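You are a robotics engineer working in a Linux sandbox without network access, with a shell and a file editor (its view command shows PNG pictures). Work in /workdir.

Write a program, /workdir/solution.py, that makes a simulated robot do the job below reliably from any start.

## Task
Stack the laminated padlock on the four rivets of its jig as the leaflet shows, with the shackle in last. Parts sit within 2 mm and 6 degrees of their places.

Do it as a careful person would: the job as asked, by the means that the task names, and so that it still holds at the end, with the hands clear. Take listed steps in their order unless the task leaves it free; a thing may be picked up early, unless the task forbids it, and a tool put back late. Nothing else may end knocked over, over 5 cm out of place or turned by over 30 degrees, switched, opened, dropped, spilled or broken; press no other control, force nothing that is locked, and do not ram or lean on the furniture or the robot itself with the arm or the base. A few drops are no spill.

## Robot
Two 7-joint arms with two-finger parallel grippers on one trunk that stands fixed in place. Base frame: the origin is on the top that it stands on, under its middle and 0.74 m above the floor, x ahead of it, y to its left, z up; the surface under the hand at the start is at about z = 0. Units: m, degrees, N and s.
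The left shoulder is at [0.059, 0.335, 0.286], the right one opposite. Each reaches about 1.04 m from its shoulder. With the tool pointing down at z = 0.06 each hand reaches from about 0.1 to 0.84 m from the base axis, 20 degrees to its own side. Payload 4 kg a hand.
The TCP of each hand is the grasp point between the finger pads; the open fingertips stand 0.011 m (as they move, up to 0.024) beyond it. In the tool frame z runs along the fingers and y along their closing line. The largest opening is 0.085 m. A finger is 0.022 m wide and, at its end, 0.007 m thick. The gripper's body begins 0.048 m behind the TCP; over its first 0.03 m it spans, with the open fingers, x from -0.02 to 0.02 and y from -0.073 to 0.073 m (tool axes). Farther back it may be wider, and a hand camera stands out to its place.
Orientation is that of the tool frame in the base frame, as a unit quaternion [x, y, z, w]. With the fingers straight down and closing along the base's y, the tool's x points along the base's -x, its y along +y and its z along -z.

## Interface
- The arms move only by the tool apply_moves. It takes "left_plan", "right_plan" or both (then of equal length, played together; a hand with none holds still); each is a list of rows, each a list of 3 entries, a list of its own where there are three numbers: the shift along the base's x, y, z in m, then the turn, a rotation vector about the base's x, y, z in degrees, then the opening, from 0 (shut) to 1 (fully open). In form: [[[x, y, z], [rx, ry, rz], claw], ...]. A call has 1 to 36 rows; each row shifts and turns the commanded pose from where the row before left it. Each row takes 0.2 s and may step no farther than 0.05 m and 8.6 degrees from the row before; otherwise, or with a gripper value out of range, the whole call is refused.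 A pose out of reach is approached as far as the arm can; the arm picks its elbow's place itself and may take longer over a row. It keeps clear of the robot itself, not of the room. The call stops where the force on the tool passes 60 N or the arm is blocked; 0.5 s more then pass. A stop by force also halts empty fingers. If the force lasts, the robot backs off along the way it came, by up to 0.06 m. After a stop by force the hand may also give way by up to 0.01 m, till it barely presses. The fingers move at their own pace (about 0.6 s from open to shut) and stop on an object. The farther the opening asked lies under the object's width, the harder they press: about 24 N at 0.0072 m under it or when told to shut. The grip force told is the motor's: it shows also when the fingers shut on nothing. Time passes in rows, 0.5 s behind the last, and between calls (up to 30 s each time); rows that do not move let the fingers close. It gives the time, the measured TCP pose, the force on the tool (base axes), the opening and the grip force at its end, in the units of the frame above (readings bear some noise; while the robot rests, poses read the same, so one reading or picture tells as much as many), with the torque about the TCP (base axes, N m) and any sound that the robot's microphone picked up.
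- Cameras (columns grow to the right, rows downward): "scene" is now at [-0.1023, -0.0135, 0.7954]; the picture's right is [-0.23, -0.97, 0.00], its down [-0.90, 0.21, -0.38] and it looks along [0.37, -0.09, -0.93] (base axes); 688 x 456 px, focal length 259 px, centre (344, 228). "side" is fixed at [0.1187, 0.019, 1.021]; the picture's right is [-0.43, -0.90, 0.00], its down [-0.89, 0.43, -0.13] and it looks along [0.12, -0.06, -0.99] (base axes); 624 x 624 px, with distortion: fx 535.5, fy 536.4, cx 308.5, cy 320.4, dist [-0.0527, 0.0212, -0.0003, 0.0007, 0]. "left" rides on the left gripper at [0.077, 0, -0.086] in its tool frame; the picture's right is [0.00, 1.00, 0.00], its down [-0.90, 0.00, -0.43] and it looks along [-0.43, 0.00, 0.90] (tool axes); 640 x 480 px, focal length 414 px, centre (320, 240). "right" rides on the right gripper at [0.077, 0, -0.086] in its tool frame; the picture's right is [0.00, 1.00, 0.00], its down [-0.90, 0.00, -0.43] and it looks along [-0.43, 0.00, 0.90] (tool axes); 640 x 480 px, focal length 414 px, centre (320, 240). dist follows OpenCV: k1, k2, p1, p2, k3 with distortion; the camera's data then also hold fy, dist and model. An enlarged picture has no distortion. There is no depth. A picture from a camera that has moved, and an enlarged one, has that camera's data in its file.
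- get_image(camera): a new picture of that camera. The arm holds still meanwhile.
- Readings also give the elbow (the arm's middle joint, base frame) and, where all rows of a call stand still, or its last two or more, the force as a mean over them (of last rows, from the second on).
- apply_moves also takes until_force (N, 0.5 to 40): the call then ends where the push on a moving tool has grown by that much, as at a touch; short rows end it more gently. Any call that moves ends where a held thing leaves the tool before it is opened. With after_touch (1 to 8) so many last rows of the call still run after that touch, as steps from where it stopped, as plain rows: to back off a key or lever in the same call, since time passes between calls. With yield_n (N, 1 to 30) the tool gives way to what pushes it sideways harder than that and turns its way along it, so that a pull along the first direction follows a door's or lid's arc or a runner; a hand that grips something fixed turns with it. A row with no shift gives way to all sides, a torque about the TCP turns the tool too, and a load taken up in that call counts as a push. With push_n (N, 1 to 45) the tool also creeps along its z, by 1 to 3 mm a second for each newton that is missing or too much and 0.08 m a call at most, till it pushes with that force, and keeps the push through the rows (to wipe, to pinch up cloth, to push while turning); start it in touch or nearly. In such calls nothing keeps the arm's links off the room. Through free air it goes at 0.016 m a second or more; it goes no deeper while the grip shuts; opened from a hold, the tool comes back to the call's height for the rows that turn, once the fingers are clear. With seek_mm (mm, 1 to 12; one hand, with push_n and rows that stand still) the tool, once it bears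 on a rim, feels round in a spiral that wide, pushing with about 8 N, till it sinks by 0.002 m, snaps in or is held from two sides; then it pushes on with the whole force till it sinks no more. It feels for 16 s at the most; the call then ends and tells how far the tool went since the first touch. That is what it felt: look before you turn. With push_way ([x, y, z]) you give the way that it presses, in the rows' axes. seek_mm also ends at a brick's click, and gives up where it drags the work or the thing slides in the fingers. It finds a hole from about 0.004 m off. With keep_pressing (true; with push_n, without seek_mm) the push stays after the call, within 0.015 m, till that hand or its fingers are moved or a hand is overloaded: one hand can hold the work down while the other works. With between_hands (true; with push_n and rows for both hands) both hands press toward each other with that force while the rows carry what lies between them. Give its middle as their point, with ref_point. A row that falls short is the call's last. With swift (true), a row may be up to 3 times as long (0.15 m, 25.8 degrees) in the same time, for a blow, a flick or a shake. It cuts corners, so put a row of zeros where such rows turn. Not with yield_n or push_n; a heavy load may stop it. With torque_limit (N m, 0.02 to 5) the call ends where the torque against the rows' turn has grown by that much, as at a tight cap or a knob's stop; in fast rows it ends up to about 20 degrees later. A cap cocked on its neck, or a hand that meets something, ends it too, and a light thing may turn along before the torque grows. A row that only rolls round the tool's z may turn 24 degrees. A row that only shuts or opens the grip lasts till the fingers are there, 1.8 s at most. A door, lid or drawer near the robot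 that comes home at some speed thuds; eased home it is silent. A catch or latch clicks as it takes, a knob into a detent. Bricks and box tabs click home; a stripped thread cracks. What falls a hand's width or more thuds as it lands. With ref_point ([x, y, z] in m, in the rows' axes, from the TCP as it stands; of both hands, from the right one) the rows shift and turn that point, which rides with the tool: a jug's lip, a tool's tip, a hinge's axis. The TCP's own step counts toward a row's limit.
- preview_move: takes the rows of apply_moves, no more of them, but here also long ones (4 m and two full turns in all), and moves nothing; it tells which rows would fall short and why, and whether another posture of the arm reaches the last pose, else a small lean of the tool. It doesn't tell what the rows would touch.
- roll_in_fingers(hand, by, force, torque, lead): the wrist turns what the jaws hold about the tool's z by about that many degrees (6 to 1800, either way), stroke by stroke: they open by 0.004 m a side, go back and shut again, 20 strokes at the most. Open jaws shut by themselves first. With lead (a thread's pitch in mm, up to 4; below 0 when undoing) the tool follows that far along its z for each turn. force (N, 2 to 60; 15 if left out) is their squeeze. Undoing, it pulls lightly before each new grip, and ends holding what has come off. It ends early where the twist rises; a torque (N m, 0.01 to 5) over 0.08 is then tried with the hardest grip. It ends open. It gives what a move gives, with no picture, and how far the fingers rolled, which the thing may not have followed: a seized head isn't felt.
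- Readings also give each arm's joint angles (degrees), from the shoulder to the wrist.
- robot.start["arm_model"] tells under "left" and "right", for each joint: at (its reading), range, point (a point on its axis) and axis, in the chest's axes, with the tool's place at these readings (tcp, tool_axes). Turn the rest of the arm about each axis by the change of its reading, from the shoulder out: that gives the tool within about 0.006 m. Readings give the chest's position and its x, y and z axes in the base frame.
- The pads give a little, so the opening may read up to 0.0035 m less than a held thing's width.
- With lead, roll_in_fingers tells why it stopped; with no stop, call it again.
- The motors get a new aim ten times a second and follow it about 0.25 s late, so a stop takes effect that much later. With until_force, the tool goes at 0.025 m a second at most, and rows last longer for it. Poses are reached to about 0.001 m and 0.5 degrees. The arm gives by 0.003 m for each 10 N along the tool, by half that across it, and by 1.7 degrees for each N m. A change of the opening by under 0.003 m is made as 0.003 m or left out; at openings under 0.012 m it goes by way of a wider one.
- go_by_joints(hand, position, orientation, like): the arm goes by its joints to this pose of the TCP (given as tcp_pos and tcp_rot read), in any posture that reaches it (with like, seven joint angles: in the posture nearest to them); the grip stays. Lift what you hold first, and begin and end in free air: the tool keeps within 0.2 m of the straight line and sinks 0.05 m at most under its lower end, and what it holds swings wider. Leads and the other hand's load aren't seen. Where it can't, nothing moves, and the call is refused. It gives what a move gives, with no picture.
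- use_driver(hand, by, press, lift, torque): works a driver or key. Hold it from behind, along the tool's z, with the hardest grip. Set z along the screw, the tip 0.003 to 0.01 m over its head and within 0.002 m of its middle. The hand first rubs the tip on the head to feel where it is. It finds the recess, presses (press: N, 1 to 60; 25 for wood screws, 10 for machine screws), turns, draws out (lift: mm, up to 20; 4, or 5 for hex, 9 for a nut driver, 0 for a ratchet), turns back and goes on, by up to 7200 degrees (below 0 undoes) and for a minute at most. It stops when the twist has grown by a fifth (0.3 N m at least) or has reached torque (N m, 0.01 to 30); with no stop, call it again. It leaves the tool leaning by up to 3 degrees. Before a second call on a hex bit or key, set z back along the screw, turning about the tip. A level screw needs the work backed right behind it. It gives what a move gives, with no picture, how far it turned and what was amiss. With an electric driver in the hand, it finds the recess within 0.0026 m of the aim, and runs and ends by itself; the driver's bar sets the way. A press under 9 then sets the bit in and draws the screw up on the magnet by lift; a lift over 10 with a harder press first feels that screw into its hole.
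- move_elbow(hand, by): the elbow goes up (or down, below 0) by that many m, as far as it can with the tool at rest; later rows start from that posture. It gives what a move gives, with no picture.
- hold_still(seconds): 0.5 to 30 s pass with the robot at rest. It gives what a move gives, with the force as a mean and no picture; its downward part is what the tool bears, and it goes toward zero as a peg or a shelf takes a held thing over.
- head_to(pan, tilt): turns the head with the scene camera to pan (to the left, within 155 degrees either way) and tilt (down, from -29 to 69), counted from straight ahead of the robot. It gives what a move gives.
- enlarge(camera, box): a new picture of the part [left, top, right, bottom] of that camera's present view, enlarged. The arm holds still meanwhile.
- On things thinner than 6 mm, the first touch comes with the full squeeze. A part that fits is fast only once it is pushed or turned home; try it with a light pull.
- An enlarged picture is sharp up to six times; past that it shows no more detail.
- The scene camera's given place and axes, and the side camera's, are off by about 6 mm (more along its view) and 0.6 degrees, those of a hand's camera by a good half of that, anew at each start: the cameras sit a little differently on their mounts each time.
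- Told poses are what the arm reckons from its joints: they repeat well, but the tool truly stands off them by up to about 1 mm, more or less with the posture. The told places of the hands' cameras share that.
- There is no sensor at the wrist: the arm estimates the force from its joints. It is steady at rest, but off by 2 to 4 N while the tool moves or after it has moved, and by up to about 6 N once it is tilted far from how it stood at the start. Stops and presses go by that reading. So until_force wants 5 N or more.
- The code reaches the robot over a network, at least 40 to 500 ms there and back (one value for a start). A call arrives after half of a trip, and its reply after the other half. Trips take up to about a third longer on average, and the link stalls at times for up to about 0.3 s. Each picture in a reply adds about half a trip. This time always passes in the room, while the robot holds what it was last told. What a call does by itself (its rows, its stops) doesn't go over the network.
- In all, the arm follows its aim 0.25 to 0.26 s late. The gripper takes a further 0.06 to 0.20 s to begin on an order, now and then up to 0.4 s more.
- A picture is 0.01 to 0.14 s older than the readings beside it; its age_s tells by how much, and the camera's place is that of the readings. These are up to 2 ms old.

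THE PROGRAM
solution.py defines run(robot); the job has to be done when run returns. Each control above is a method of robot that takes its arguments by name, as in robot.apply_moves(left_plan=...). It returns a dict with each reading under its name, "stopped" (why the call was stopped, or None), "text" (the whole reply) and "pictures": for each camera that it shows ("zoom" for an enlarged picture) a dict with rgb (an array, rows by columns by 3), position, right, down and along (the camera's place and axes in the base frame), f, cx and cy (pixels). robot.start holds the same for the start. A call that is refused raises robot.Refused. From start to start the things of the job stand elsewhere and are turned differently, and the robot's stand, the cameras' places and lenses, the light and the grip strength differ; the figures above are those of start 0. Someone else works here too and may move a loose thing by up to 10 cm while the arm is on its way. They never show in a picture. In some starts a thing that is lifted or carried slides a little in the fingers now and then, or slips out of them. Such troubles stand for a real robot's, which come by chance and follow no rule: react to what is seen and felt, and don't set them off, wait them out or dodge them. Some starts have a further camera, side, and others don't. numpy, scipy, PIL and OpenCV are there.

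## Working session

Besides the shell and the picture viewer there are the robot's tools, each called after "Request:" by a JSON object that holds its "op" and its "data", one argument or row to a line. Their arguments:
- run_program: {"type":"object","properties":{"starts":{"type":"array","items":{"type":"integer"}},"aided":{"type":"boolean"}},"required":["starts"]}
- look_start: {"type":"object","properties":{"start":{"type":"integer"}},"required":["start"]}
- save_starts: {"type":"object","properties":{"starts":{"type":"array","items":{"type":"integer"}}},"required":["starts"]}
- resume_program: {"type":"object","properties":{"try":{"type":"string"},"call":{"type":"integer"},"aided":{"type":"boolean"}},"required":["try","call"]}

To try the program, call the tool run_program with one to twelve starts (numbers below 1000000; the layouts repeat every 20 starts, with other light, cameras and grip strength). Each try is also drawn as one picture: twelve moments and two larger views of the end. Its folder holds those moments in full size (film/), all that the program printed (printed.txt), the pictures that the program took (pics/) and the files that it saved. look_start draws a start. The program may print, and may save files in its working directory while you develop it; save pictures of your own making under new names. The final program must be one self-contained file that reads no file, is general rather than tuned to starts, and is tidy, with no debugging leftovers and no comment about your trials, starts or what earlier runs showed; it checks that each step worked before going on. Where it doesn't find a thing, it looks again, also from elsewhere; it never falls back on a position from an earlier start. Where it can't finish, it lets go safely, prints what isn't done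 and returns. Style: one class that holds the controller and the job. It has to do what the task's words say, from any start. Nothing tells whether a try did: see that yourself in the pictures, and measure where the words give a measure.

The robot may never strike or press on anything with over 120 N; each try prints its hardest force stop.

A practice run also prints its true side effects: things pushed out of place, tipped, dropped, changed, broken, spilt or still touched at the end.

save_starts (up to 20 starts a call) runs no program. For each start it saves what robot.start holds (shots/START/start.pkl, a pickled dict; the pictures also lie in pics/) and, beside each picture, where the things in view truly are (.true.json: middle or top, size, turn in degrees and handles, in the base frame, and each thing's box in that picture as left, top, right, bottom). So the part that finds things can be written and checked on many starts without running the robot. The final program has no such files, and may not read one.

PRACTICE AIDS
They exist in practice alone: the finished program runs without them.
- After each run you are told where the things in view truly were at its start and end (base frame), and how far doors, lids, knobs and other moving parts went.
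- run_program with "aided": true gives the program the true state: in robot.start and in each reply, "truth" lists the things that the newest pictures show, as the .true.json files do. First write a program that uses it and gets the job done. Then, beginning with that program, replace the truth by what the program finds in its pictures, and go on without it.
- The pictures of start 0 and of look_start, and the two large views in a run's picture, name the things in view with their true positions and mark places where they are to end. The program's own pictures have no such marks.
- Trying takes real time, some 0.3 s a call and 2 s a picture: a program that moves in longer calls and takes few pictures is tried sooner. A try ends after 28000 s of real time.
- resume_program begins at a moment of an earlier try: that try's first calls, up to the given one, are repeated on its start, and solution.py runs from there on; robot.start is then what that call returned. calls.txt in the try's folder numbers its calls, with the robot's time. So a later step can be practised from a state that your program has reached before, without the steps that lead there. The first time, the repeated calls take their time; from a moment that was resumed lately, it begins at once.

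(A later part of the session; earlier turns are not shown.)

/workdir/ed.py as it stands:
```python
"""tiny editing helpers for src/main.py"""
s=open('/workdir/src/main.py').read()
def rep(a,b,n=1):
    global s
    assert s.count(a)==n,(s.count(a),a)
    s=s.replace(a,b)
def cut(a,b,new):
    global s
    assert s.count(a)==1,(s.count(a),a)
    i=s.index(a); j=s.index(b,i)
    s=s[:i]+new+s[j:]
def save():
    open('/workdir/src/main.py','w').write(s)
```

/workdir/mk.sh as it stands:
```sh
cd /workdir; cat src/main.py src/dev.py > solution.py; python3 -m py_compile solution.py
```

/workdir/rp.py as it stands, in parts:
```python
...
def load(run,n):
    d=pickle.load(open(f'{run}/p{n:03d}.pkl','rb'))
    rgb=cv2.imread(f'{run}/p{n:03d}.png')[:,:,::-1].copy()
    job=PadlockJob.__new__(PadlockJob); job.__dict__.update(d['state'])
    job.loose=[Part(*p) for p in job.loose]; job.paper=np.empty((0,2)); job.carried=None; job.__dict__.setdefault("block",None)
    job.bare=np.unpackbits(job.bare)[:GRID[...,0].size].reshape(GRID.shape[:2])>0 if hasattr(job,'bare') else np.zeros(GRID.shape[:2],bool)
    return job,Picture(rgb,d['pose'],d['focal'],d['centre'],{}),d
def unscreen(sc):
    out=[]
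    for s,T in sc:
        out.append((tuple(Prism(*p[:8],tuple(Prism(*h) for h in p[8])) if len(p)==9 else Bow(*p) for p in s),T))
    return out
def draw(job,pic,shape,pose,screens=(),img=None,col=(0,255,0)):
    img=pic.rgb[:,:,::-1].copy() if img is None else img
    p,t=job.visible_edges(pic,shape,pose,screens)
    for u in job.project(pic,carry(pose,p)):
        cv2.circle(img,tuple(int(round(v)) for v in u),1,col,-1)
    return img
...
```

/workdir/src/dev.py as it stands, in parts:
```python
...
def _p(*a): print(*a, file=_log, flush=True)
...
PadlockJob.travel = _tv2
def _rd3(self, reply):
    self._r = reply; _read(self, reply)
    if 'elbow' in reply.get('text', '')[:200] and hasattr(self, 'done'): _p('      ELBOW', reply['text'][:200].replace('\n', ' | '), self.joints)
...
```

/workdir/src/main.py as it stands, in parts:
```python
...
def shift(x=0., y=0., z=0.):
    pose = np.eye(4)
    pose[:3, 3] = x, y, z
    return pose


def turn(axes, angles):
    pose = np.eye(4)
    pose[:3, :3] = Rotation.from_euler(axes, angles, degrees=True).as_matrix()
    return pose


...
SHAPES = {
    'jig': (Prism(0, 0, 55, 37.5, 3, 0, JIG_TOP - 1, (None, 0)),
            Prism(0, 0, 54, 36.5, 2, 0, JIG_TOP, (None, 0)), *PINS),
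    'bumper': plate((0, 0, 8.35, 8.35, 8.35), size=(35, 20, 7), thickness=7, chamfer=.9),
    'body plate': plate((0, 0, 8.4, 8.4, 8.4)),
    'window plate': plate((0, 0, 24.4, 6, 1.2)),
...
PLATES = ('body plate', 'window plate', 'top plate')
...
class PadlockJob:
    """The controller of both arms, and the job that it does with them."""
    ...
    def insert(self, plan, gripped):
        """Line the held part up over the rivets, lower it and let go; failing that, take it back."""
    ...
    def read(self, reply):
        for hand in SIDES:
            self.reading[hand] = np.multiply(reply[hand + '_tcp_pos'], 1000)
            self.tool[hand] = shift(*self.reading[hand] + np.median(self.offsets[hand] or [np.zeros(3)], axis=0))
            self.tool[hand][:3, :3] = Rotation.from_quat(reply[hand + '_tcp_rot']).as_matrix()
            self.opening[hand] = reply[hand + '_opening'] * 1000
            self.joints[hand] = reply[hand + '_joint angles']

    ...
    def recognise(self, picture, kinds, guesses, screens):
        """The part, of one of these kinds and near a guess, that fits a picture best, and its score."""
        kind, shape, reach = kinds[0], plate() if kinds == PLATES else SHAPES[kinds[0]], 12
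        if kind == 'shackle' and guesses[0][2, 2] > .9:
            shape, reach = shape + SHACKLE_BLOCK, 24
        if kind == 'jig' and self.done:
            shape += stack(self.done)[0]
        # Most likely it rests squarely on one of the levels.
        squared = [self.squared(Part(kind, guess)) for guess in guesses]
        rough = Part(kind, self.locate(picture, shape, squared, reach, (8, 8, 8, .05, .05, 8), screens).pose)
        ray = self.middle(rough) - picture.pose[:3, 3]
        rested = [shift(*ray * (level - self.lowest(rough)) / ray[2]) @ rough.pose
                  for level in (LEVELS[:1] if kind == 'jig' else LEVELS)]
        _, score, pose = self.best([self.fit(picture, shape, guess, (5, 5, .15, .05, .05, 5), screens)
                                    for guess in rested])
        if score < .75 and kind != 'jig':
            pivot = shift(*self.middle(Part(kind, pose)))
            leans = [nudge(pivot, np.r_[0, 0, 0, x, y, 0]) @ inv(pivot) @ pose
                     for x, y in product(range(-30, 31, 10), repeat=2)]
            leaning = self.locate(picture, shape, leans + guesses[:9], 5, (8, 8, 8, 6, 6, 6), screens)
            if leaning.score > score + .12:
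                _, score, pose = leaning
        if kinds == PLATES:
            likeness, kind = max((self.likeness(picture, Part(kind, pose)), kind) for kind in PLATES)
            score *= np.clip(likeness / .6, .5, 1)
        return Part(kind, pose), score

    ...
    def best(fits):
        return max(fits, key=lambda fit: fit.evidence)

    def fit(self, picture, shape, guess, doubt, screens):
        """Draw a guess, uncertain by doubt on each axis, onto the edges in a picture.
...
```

Request:
{"op": "run_program", "data": {
  "starts": [302,303,306,307]
}}

```text
start 302: the program ran to its end; ended at 968 s after 364 calls; force stops 0; side effects: none; picture: runs/028_start302/film.png
truly, at the start (base frame, m): blue bumper middle [0.172, -0.218, 0.021], turned -78.0 degrees; silver body plate middle [0.192, 0.108, 0.019], turned -91.0 degrees; silver body plate middle [0.337, 0.2, 0.019], turned -91.0 degrees; silver body plate middle [0.195, 0.296, 0.019], turned -91.0 degrees; silver body plate middle [0.264, 0.107, 0.019], turned -91.0 degrees; silver body plate middle [0.265, 0.201, 0.019], turned -91.0 degrees; black window plate middle [0.336, 0.106, 0.019], turned -91.0 degrees; black window plate middle [0.267, 0.295, 0.019], turned -91.0 degrees; black window plate middle [0.243, -0.203, 0.019], turned -78.0 degrees; gold top plate middle [0.193, 0.202, 0.019], turned -91.0 degrees; gold top plate middle [0.339, 0.294, 0.019], turned -91.0 degrees; brass lock core middle [0.182, -0.024, 0.017], turned -130.0 degrees; red locking bar middle [0.276, -0.262, 0.015], turned 112.0 degrees; loose shackle middle [0.321, -0.223, 0.045], turned -78.0 degrees; laminated padlock leaflet middle [0.511, -0.086, 0.133], turned -90.0 degrees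; rivet jig middle [0.285, -0.03, 0.034], turned -90.0 degrees
truly, at the end (base frame, m): blue bumper middle [0.286, -0.03, 0.02], turned -90.0 degrees; silver body plate middle [0.286, -0.03, 0.033], turned -90.0 degrees; silver body plate middle [0.286, -0.03, 0.025], turned -90.0 degrees; silver body plate middle [0.286, -0.03, 0.037], turned -90.0 degrees; silver body plate middle [0.286, -0.03, 0.029], turned -90.0 degrees; silver body plate middle [0.286, -0.03, 0.041], turned -90.0 degrees; black window plate middle [0.336, 0.106, 0.019], turned -91.0 degrees; black window plate middle [0.267, 0.295, 0.019], turned -91.0 degrees; black window plate middle [0.243, -0.203, 0.019], turned -78.0 degrees; gold top plate middle [0.193, 0.202, 0.019], turned -91.0 degrees; gold top plate middle [0.339, 0.294, 0.019], turned -91.0 degrees; brass lock core middle [0.286, -0.031, 0.033], turned 168.0 degrees; red locking bar middle [0.276, -0.262, 0.015], turned 112.0 degrees; loose shackle middle [0.321, -0.223, 0.045], turned -78.0 degrees; padlock parts board middle [0.25, -0.238, 0.012], turned -78.0 degrees; plate board middle [0.265, 0.201, 0.009], turned -91.0 degrees
LOST core after 3.3s, moved [101.6  -5.3  99.7], to jig [ -1.3   0.5 144.2]
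retry core 16; retry core 16; retry core 16; retry core 16; retry core 16; retry core 16; retry core 16; retry core 16; retry core 16; retry core 16; retry core 16; retry core 16; retry core 16; retry core 16; retry core 16; Stopped: the core did not get to its place. Not stacked: core, window plate, bar, window plate, window plate, top plate, top plate, shackle

start 303: the program ran to its end; ended at 481 s after 229 calls; force stops 0; side effects: none; picture: runs/028_start303/film.png
truly, at the start (base frame, m): blue bumper middle [0.182, -0.236, 0.021], turned -77.0 degrees; silver body plate middle [0.167, 0.155, 0.019], turned -99.0 degrees; silver body plate middle [0.324, 0.226, 0.019], turned -99.0 degrees; silver body plate middle [0.197, 0.341, 0.019], turned -99.0 degrees; silver body plate middle [0.239, 0.144, 0.019], turned -99.0 degrees; silver body plate middle [0.253, 0.237, 0.019], turned -99.0 degrees; black window plate middle [0.31, 0.133, 0.019], turned -99.0 degrees; black window plate middle [0.268, 0.33, 0.019], turned -99.0 degrees; black window plate middle [0.252, -0.22, 0.019], turned -78.0 degrees; gold top plate middle [0.182, 0.248, 0.019], turned -99.0 degrees; gold top plate middle [0.339, 0.319, 0.019], turned -99.0 degrees; brass lock core middle [0.153, -0.081, 0.017], turned -12.0 degrees; red locking bar middle [0.258, -0.299, 0.015], turned -68.0 degrees; loose shackle middle [0.33, -0.239, 0.045], turned -77.0 degrees; laminated padlock leaflet middle [0.53, -0.062, 0.133], turned -89.0 degrees; rivet jig middle [0.285, -0.03, 0.034], turned -90.0 degrees
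truly, at the end (base frame, m): blue bumper middle [0.286, -0.03, 0.02], turned -90.0 degrees; silver body plate middle [0.286, -0.03, 0.037], turned -90.0 degrees; silver body plate middle [0.286, -0.03, 0.025], turned -90.0 degrees; silver body plate middle [0.286, -0.03, 0.041], turned -90.0 degrees; silver body plate middle [0.286, -0.03, 0.029], turned -90.0 degrees; silver body plate middle [0.286, -0.03, 0.033], turned -90.0 degrees; black window plate middle [0.286, -0.03, 0.049], turned -90.0 degrees; black window plate middle [0.286, -0.03, 0.053], turned -90.0 degrees; black window plate middle [0.286, -0.03, 0.045], turned -90.0 degrees; gold top plate middle [0.286, -0.03, 0.057], turned -90.0 degrees; gold top plate middle [0.286, -0.03, 0.061], turned -90.0 degrees; brass lock core middle [0.286, -0.03, 0.033], turned -12.0 degrees; red locking bar middle [0.286, -0.031, 0.049], turned -90.0 degrees; loose shackle middle [0.286, -0.03, 0.079], turned -90.0 degrees; padlock parts board middle [0.26, -0.255, 0.012], turned -77.0 degrees; plate board middle [0.253, 0.237, 0.009], turned -99.0 degrees
The padlock is stacked.

start 306: the program ran to its end; ended at 572 s after 266 calls; force stops 0; side effects: none; picture: runs/028_start306/film.png
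truly, at the start (base frame, m): blue bumper middle [0.291, -0.223, 0.021], turned -93.0 degrees; silver body plate middle [0.294, 0.129, 0.019], turned -78.0 degrees; silver body plate middle [0.415, 0.251, 0.019], turned -78.0 degrees; silver body plate middle [0.255, 0.313, 0.019], turned -78.0 degrees; silver body plate middle [0.364, 0.144, 0.019], turned -78.0 degrees; silver body plate middle [0.345, 0.236, 0.019], turned -78.0 degrees; black window plate middle [0.435, 0.159, 0.019], turned -78.0 degrees; black window plate middle [0.325, 0.328, 0.019], turned -78.0 degrees; black window plate middle [0.363, -0.226, 0.019], turned -93.0 degrees; gold top plate middle [0.274, 0.221, 0.019], turned -78.0 degrees; gold top plate middle [0.396, 0.343, 0.019], turned -78.0 degrees; brass lock core middle [0.249, -0.078, 0.017], turned -32.0 degrees; red locking bar middle [0.39, -0.297, 0.015], turned -135.0 degrees; loose shackle middle [0.433, -0.266, 0.045], turned -93.0 degrees; laminated padlock leaflet middle [0.623, -0.045, 0.133], turned -91.0 degrees; plate board middle [0.345, 0.236, 0.009], turned -78.0 degrees
truly, at the end (base frame, m): blue bumper middle [0.386, -0.03, 0.02], turned -90.0 degrees; silver body plate middle [0.386, -0.03, 0.029], turned -90.0 degrees; silver body plate middle [0.386, -0.03, 0.037], turned -90.0 degrees; silver body plate middle [0.386, -0.03, 0.041], turned -90.0 degrees; silver body plate middle [0.386, -0.03, 0.025], turned -90.0 degrees; silver body plate middle [0.386, -0.03, 0.033], turned -90.0 degrees; black window plate middle [0.386, -0.03, 0.045], turned -90.0 degrees; black window plate middle [0.386, -0.03, 0.053], turned -90.0 degrees; black window plate middle [0.386, -0.03, 0.049], turned -90.0 degrees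; gold top plate middle [0.386, -0.03, 0.057], turned -89.0 degrees; gold top plate middle [0.386, -0.03, 0.061], turned -89.0 degrees; brass lock core middle [0.386, -0.03, 0.033], turned -95.0 degrees; red locking bar middle [0.386, -0.03, 0.049], turned -90.0 degrees; loose shackle middle [0.386, -0.03, 0.079], turned 92.0 degrees; padlock parts board middle [0.361, -0.262, 0.012], turned -93.0 degrees; plate board middle [0.345, 0.236, 0.009], turned -78.0 degrees
LOST window plate after 3.2s, moved [  8.5 -21.2 112.4], to jig [-52.3 336.6 144.8]
retry window plate 51; LOST shackle after 3.3s, moved [-4.  36.7 83.6], to jig [  44.3 -198.5  145.4]
retry shackle 43; The padlock is stacked.

start 307: the program ran to its end; ended at 432 s after 232 calls; force stops 0; side effects: none; picture: runs/028_start307/film.png
truly, at the start (base frame, m): blue bumper middle [0.228, -0.247, 0.021], turned -88.0 degrees; silver body plate middle [0.212, 0.099, 0.019], turned -103.0 degrees; silver body plate middle [0.373, 0.159, 0.019], turned -103.0 degrees; silver body plate middle [0.254, 0.283, 0.019], turned -103.0 degrees; silver body plate middle [0.282, 0.083, 0.019], turned -103.0 degrees; silver body plate middle [0.303, 0.175, 0.019], turned -103.0 degrees; black window plate middle [0.353, 0.068, 0.019], turned -103.0 degrees; black window plate middle [0.324, 0.267, 0.019], turned -103.0 degrees; black window plate middle [0.3, -0.244, 0.019], turned -88.0 degrees; gold top plate middle [0.233, 0.191, 0.019], turned -103.0 degrees; gold top plate middle [0.394, 0.251, 0.019], turned -103.0 degrees; brass lock core middle [0.221, -0.398, 0.017], turned 13.0 degrees; red locking bar middle [0.348, -0.302, 0.015], turned -80.0 degrees; loose shackle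 middle [0.373, -0.277, 0.045], turned -88.0 degrees; laminated padlock leaflet middle [0.575, -0.115, 0.133], turned -91.0 degrees; plate board middle [0.303, 0.175, 0.009], turned -103.0 degrees
truly, at the end (base frame, m): blue bumper middle [0.336, -0.081, 0.02], turned -90.0 degrees; silver body plate middle [0.336, -0.081, 0.037], turned -90.0 degrees; silver body plate middle [0.336, -0.081, 0.025], turned -90.0 degrees; silver body plate middle [0.336, -0.081, 0.041], turned -90.0 degrees; silver body plate middle [0.336, -0.081, 0.029], turned -90.0 degrees; silver body plate middle [0.336, -0.081, 0.033], turned -90.0 degrees; black window plate middle [0.336, -0.081, 0.045], turned -90.0 degrees; black window plate middle [0.336, -0.081, 0.053], turned -90.0 degrees; black window plate middle [0.336, -0.081, 0.049], turned -91.0 degrees; gold top plate middle [0.336, -0.08, 0.061], turned -90.0 degrees; gold top plate middle [0.336, -0.08, 0.057], turned -90.0 degrees; brass lock core middle [0.336, -0.081, 0.033], turned 10.0 degrees; red locking bar middle [0.336, -0.081, 0.049], turned -90.0 degrees; loose shackle middle [0.336, -0.081, 0.079], turned -90.0 degrees; padlock parts board middle [0.301, -0.28, 0.012], turned -88.0 degrees; plate board middle [0.303, 0.175, 0.009], turned -103.0 degrees
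The padlock is stacked.
```

```bash
cd /workdir; sed -n '/LOST core/,$p' runs/028_start302/trace.txt | grep -v "travel\|scan " | cut -c1-150 | sed 's/  */ /g' | head -60
```

```text
LOST core after 3.3s, moved [101.6 -5.3 99.7], to jig [ -1.3 0.5 144.2]
 set_down None
 insert None
 locate p48 core 0.70/43 [185.7 -17.7 9. 86.5 -0. 90. ] d0 [-13.3 1.3 0. 33.8 84.8 28.6]
 locate p48 core 0.75/49 [185.8 -17.7 7.8 86.7 -10. 88.4] d0 [-2. 2.3 8.6 39.5 28. 3.3]
 recognise p48 core 0.71 [185.4 -17.7 7.9 86.5 -0. 90. ]
ADD core 16 False t=233.5 cpu=17
 plan core [185.4 -17.7 7.9] right (0, 0, 23) [1. 0. 0.] w16 t-10 cost 25.5 final False yaw -4>-94 ok True
 locate p49 core 0.73/42 [186.2 -17.8 6.1 86.3 -0. 90. ] d0 [ 0.8 -0.1 -1.8 -0. -0. -0.2]
 locate p49 core 0.73/43 [186.2 -17.8 6.2 85.9 30. 89.3] d0 [-2.1 2.4 6.9 0.8 29.7 -8.4]
 recognise p49 core 0.70 [185.9 -17.9 7.9 86.5 -0. 90. ]
 move right t=250.5 ok [-0.3 -1. 0.2 0.2 -0.1 -0. ] F [-0.2, -1.4, -0.3] w 26.8 
 squeeze t=252.0 w 16.0 force 33.1
 pick [ 22.5 -0. 23.6 90. -0.2 -99.9] w 16.0 jig [285. -29.7 -0.9 90.5 0. 0. ]
 move right t=261.5 ok [ 0.6 0.3 1.1 -0. 0.2 0. ] F [2.2, -0.9, 2.0] w 16.0 
 set_down None
ADD core 16 False t=264.5 cpu=21
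 plan core [287. 412. 7.9] right (0, 0, 23) [1. 0. 0.] w16 t-53 cost 18.4 final False yaw -94>-90 ok True
 locate p50 core 0.79/55 [291.9 412.4 7.4 -3.4 -0. 90. ] d0 [ 4.8 0.5 -0.4 -0. 0. 0.1]
 recognise p50 core 0.78 [291.9 412.2 7.8 -3.5 -0. 90. ]
 move right t=273.6 ok [-0.4 0.1 -0.2 -0.2 0.1 -0.1] F [1.0, 0.5, 0.9] w 26.8 
 squeeze t=275.1 w 15.6 force 33.3
 pick [ 7.4 -0. 37. 89.9 -0. -142.8] w 15.6 jig [285. -29.7 -0.9 90.5 0. 0. ]
 move right t=287.6 SHORT [ 0.2 0.3 8.6 -0. 0.3 0.3] F [1.2, -1.3, -1.6] w 15.6 stopped in row 9 (right hand): the force on the tool changed b
 move right t=289.1 SHORT [-0.2 0.4 8.6 0.1 -0.2 0.3] F [0.6, -1.1, -1.0] w 15.6 stopped in row 4 (right hand): the force on the tool changed b
 set_down None
ADD core 16 False t=291.9 cpu=22
 plan core [190. -97. 0.] right (0, 0, 23) [0.9 0.5 0. ] w16 t0 cost 3.0 final True yaw -60>-89 ok True
 locate p51 core 0.77/50 [189.7 -96.7 7.3 -5.1 -0. -0. ] d0 [-0.3 0.3 7.3 -0. -0. -5.1]
 locate p51 core 0.77/50 [189.7 -96.7 7.5 -4.9 -0.1 -0.1] d0 [-7.7 7.5 -5.9 29.8 30. 0.2]
 recognise p51 core 0.71 [189.3 -96.1 9. -5.1 -0. -0. ]
 move right t=301.8 ok [ 0.3 0.3 -0.3 -0.1 0.1 0. ] F [0.6, -0.4, -1.2] w 27.6 
 squeeze t=303.6 w 15.6 force 34.9
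 pick [ -0.1 0. 43.4 120. 0.1 -179.9] w 15.6 jig [285. -29.7 -0.9 90.5 0. 0. ]
 locate p52 core 0.67/30 [ -1. -0.4 45.2 120. -0.4 179.4] d0 [-0.9 -0.4 1.8 0.8 -0.4 0. ]
 locate p52 plain 0.68/139 [286.2 -30.3 -0.5 90.4 -0. 0. ] d0 [ 1.3 -0.6 0.4 0. 0. -0.2]
 measure [ -0.7 -0.4 44.8 120. -0.3 179.5] w 15.6 jig [286.2 -30.3 -0.5 90.4 0. 0. ]
 move right t=311.3 SHORT [-0.5 0.9 19.8 -0.1 0. 0.1] F [0.4, 1.3, -1.5] w 15.6 stopped in row 14 (right hand): the force on the tool changed b
 move right t=313.2 SHORT [ 0.2 0.5 18.5 -0.1 0.1 0. ] F [0.2, 0.4, -2.1] w 15.6 stopped in row 6 (right hand): the force on the tool changed by
 lower False
 locate p53 core 0.65/29 [ -1.4 -0.4 44.1 120. 0.3 177.8] d0 [-1.4 -0.4 0.6 0.9 -2.1 0. ]
 locate p53 plain 0.65/129 [286.1 -30.8 -0.2 89.8 0. 0. ] d0 [-0.2 -0.4 0.4 -0. 0. -0.6]
 measure [ -1.5 -0.4 44.3 120. 0.3 178.5] w 15.6 jig [286.1 -30.8 -0.2 89.8 0. 0. ]
 move right t=320.8 SHORT [ 0.2 -0. 2.3 0.1 -0.2 0. ] F [-0.7, -0.7, 0.9] w 15.6 stopped in row 23 (right hand): the force on the tool changed 
 lower True
 locate p54 plain 0.65/154 [286.3 -30.4 -0.2 90.1 -0. -0. ] d0 [ 0.3 0.4 -0. 0. -0. 0.4]
 move right t=333.8 ok [-0.2 0.5 1.4 0.2 0.1 0.1] F [2.1, -0.6, 1.3] w 0.0 
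 tamp None
 locate p55 plain 0.73/231 [286. -30.2 -0.1 90.1 0. -0. ] d0 [-0.3 0.2 0.1 -0. -0. -0. ]
 confirm False
 insert None
 locate p59 jig 0.56/192 [285.7 -30.3 0.1 90.1 -0. 0. ] d0 [-0.3 -0.1 0.2 0. 0. 0. ]
 locate p60 plain 0.68/198 [286.1 -30.4 0.3 90.1 -0. 0. ] d0 [ 0.3 -0.1 0.1 0. 0. -0. ]
 move right t=366.8 ok [-0.3 0.6 0.9 -0.2 0.1 -0.2] F [0.3, -0.5, -0.4] w 0.0 
 tamp None
 locate p61 plain 0.67/199 [286.2 -30.1 0. 90.1 -0. -0. ] d0 [ 0.1 0.3 -0.3 0. -0. 0. ]
 confirm False
 locate p62 core 0.60/21 [284. -30.3 43.4 172.5 -30.4 4.9] d0 [ -2.1 16.8 18.4 -36.8 -114.9 -109.4]
 rummage p62 True [284. -30.3 43.4 172.5 -30.4 4.9]
ADD core 16 False t=370.2 cpu=52
```

```bash
cd /workdir; for s in 303 306 307; do grep -h "travel" runs/028_start$s/trace.txt | awk '{printf "%s%s>%s ", substr($2,1,1), int($5), int($7)}'; echo; done; grep -h ELBOW runs/028_start30*/trace.txt | head -5 | cut -c1-400; grep -c move_elbow runs/028_start30*/calls.txt
```

```text
l0>0 l0>-16 l-16>18 r0>0 r0>-17 r-17>20 l18>8 l8>5 l4>6 l4>4 l4>3 l2>4 l4>0 r20>7 r6>4 r4>6 r5>5 r4>6 r6>4 r5>2 l0>-14 l-13>-17 l-17>-34 l-32>-5 l-6>20 l20>15 l14>36 l26>34 l35>3 r2>-5 r-5>-8 r-8>-5 r-4>-7 r-7>-3 r-3>-7 r-6>-5 r-4>-8 r-7>-13 
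l0>0 l0>-17 l-17>20 r0>0 r0>-15 r-15>20 l20>27 l27>27 l28>32 l27>27 l28>33 l25>28 l29>34 l26>29 l28>30 l30>21 l21>13 r20>19 r18>23 r23>32 r25>46 r45>-10 r-10>-8 r-8>-17 r-13>-29 r-29>-7 r-5>-8 r-9>-8 r-8>-8 r-8>-41 r-41>-4 r-5>-3 r-4>41 r40>16 r15>19 r19>14 l13>20 l15>14 l14>13 l13>13 l13>-24 l-24>-23 l-23>-21 l-21>-43 l-37>-26 l-26>-45 
l0>0 l0>-17 l-17>18 r0>0 r0>-17 r-17>20 l18>23 l23>23 l22>21 l17>23 l23>21 l16>23 l22>22 l15>22 l22>21 l13>23 l23>16 r20>27 r27>25 r25>22 l16>0 l0>-3 l-4>19 l15>21 l21>22 l23>21 l21>21 l20>20 l20>22 l15>22 l22>22 l16>21 l21>13 r22>28 r28>25 r27>33 r27>30 r30>24 
runs/028_start302/calls.txt:10
runs/028_start303/calls.txt:2
runs/028_start306/calls.txt:5
runs/028_start307/calls.txt:0
```

```bash
cd /workdir; python3 - <<'EOF'
import cv2,numpy as np
ims=[cv2.resize(cv2.imread(f'/workdir/runs/028_start302/p{n:03d}.png'),(480,360)) for n in (48,51,52,54,55,60)]
cv2.imwrite('/tmp/m.png',np.vstack([np.hstack(ims[:3]),np.hstack(ims[3:])]))
EOF
grep -B1 -A1 move_elbow runs/028_start306/calls.txt | head -12
```

```text
92 183.5 s apply_moves
93 185.1 s move_elbow
94 188.9 s apply_moves
--
128 267.3 s apply_moves
129 269.5 s move_elbow
130 274.1 s apply_moves
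--
181 377.5 s apply_moves
182 379.8 s move_elbow
183 382.6 s apply_moves
--
```

View /tmp/m.png

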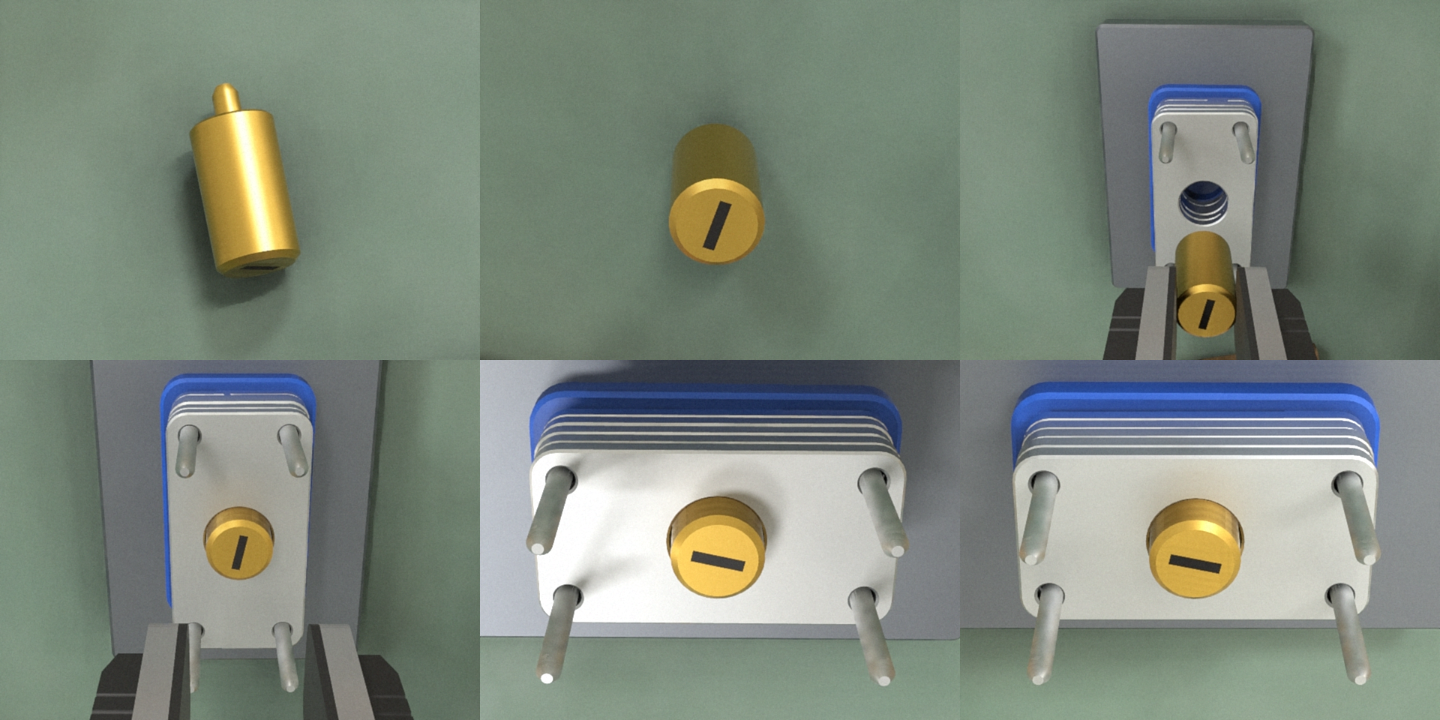

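```bash
cd /workdir; cat > /tmp/s.py <<'EOF'
import sys,time,glob; sys.path.insert(0,'/workdir')
from rp import *
ims=[]
flip=shift(z=13.5)@turn('x',180)@shift(z=-13.5)
for run in sorted(glob.glob('runs/02[6-8]_start*')):
    for f in sorted(glob.glob(run+'/p*.pkl')):
        d=pickle.load(open(f,'rb'))
        if 'rec' in d and d['rec']['kinds']==('core',) and abs(d['calls'][0]['result'][0][2,2])<.7 and d['calls'][0]['result'][1]>.45:
            n=int(f[-7:-4]); job,pic,d=load(run,n); pose=d['calls'][0]['result'][0]; sc=unscreen(d['rec']['screens'])
            out=[job.best([job.fit(pic,SHAPES['core'],p@shift(z=z),(5,5,.5,1,1,5),sc) for z in (-1.5,0,1.5)]) for p in (pose,pose@flip)]
            print(run,n,len(d['rec']['guesses']),f"{d['calls'][0]['result'][1]:.2f}",[f'{r.score:.2f}/{r.evidence:.0f}' for r in out])
            if '302' in run and n in (48,50): ims+=[draw(job,pic,SHAPES['core'],r.pose) for r in out]
cv2.imwrite('/tmp/m.png',np.vstack([np.hstack(ims[:2]),np.hstack(ims[2:4])]))
EOF
sed -i 's/job.bare=np.unpackbits(job.bare).*$/job.bare=np.zeros(GRID.shape[:2],bool)/' rp.py; python3 /tmp/s.py
```

```text
runs/026_start203 49 25 0.90 ['0.91/63', '0.78/52']
runs/026_start203 50 9 0.80 ['0.81/60', '0.92/51']
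runs/026_start204 48 25 0.83 ['0.80/51', '0.70/40']
runs/026_start204 49 9 0.85 ['0.86/64', '0.80/48']
runs/026_start204 50 9 0.81 ['0.82/60', '0.95/53']
runs/026_start205 52 25 0.78 ['0.80/54', '0.73/43']
runs/026_start205 54 25 0.90 ['0.90/54', '0.81/45']
runs/026_start205 56 25 0.90 ['0.90/55', '0.81/45']
runs/026_start205 58 25 0.90 ['0.90/54', '0.80/45']
runs/026_start205 60 25 0.90 ['0.90/54', '0.81/45']
runs/026_start205 62 25 0.91 ['0.90/55', '0.80/45']
runs/026_start205 64 25 0.90 ['0.90/54', '0.80/44']
runs/026_start205 66 25 0.90 ['0.90/54', '0.81/45']
runs/026_start205 68 25 0.90 ['0.90/55', '0.81/45']
runs/026_start205 70 25 0.90 ['0.90/54', '0.80/45']
runs/026_start205 72 25 0.90 ['0.90/55', '0.81/46']
runs/026_start205 74 25 0.90 ['0.90/54', '0.81/45']
runs/026_start205 76 25 0.90 ['0.90/55', '0.81/45']
runs/026_start205 78 25 0.90 ['0.90/54', '0.81/45']
runs/026_start205 80 25 0.91 ['0.91/55', '0.81/45']
runs/026_start206 48 25 0.77 ['0.84/58', '0.69/43']
runs/026_start206 49 9 0.87 ['0.88/68', '0.98/56']
runs/026_start207 47 25 0.79 ['0.80/51', '0.62/33']
runs/026_start207 48 9 0.77 ['0.75/46', '0.66/35']
runs/026_start207 49 9 0.88 ['0.90/71', '0.97/56']
runs/027_start200 54 25 0.93 ['0.93/57', '0.79/44']
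runs/027_start200 55 9 0.83 ['0.83/52', '0.71/45']
runs/027_start200 56 9 0.81 ['0.83/52', '0.70/44']
runs/027_start200 57 9 0.80 ['0.81/57', '0.77/45']
runs/027_start201 56 25 0.84 ['0.84/55', '0.65/36']
runs/027_start201 57 9 0.83 ['0.84/54', '0.70/43']
runs/027_start201 58 9 0.88 ['0.89/70', '0.96/55']
runs/027_start202 71 9 0.91 ['0.91/62', '0.73/45']
runs/027_start202 78 9 0.93 ['0.93/65', '0.74/48']
runs/027_start202 79 9 0.85 ['0.86/64', '0.81/50']
runs/027_start203 73 25 0.83 ['0.85/57', '0.75/48']
runs/027_start203 74 9 0.79 ['0.81/60', '0.93/52']
runs/027_start204 73 25 0.79 ['0.78/49', '0.70/40']
runs/027_start204 74 9 0.85 ['0.86/63', '0.78/47']
runs/027_start204 75 9 0.81 ['0.83/62', '0.94/53']
runs/027_start204 96 25 0.95 ['0.95/59', '0.80/44']
runs/027_start204 97 9 0.84 ['0.85/65', '0.95/54']
runs/027_start204 98 9 0.84 ['0.84/63', '0.91/50']
runs/027_start204 119 25 0.62 ['0.65/29', '0.71/36']
runs/027_start204 120 9 0.73 ['0.74/49', '0.90/58']
runs/027_start204 121 9 0.73 ['0.73/49', '0.92/51']
runs/027_start204 137 25 0.86 ['0.71/44', '0.61/30']
runs/027_start204 139 25 0.80 ['0.81/52', '0.63/34']
runs/027_start204 140 9 0.85 ['0.86/65', '0.96/55']
runs/027_start205 54 25 0.79 ['0.82/55', '0.68/42']
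runs/027_start205 55 9 0.83 ['0.86/56', '0.70/43']
runs/027_start205 56 9 0.88 ['0.88/67', '0.83/51']
runs/027_start207 47 25 0.85 ['0.85/57', '0.72/42']
runs/027_start207 48 9 0.85 ['0.87/67', '0.95/54']
runs/028_start302 48 25 0.71 ['0.71/44', '0.84/57']
runs/028_start302 49 9 0.70 ['0.70/39', '0.75/48']
runs/028_start302 50 9 0.78 ['0.79/55', '0.92/60']
```

View /tmp/m.png

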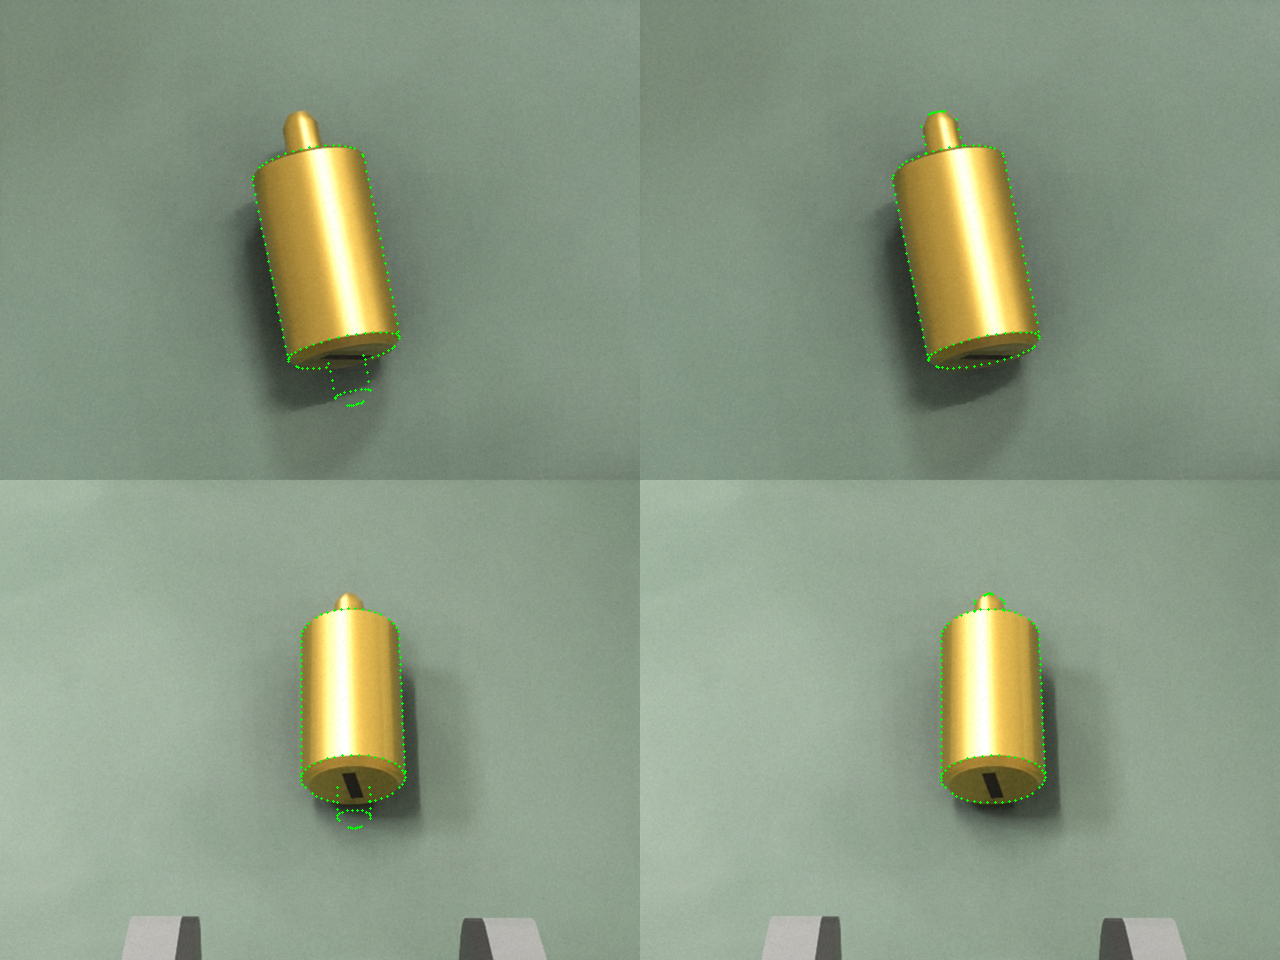

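```bash
cd /workdir; cat > /tmp/e.py <<'EOF'
from ed import *
rep("""        if kinds == PLATES:
            likeness, kind =""","""        if kind == 'core' and abs(pose[2, 2]) < .7:  # lying, it fits nearly as well end for end
            ends = pose, pose @ shift(z=27) @ turn('x', 180)
            _, score, pose = self.best([self.fit(picture, shape, end @ shift(z=z), (5, 5, .5, 1, 1, 5), screens)
                                        for end, z in product(ends, (-1.5, 0, 1.5))])
        if kinds == PLATES:
            likeness, kind =""")
save()
s=open('/workdir/src/dev.py').read()
s=s[:s.index('def _rd3')]+'''_init = PadlockJob.__init__
class _Spy:
    def __init__(self, r, job): self._x = r; self._job = job
    def __getattr__(self, k): return getattr(self._x, k)
    def move_elbow(self, hand, by):
        a = self._job.joints[hand]; b = self._job._r[hand + '_elbow']; r = self._x.move_elbow(hand=hand, by=by)
        _p('      ELBOW', hand, a, b, '>', r[hand + '_joint angles'], r[hand + '_elbow'], r['stopped'], r['text'][:120].replace('\\n', ' | ')); return r
def _init2(self, robot): _init(self, _Spy(robot, self))
PadlockJob.__init__ = _init2
'''
open('/workdir/src/dev.py','w').write(s)
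EOF
PYTHONPATH=/workdir python3 /tmp/e.py; sh mk.sh
```

```text
(no output)
```

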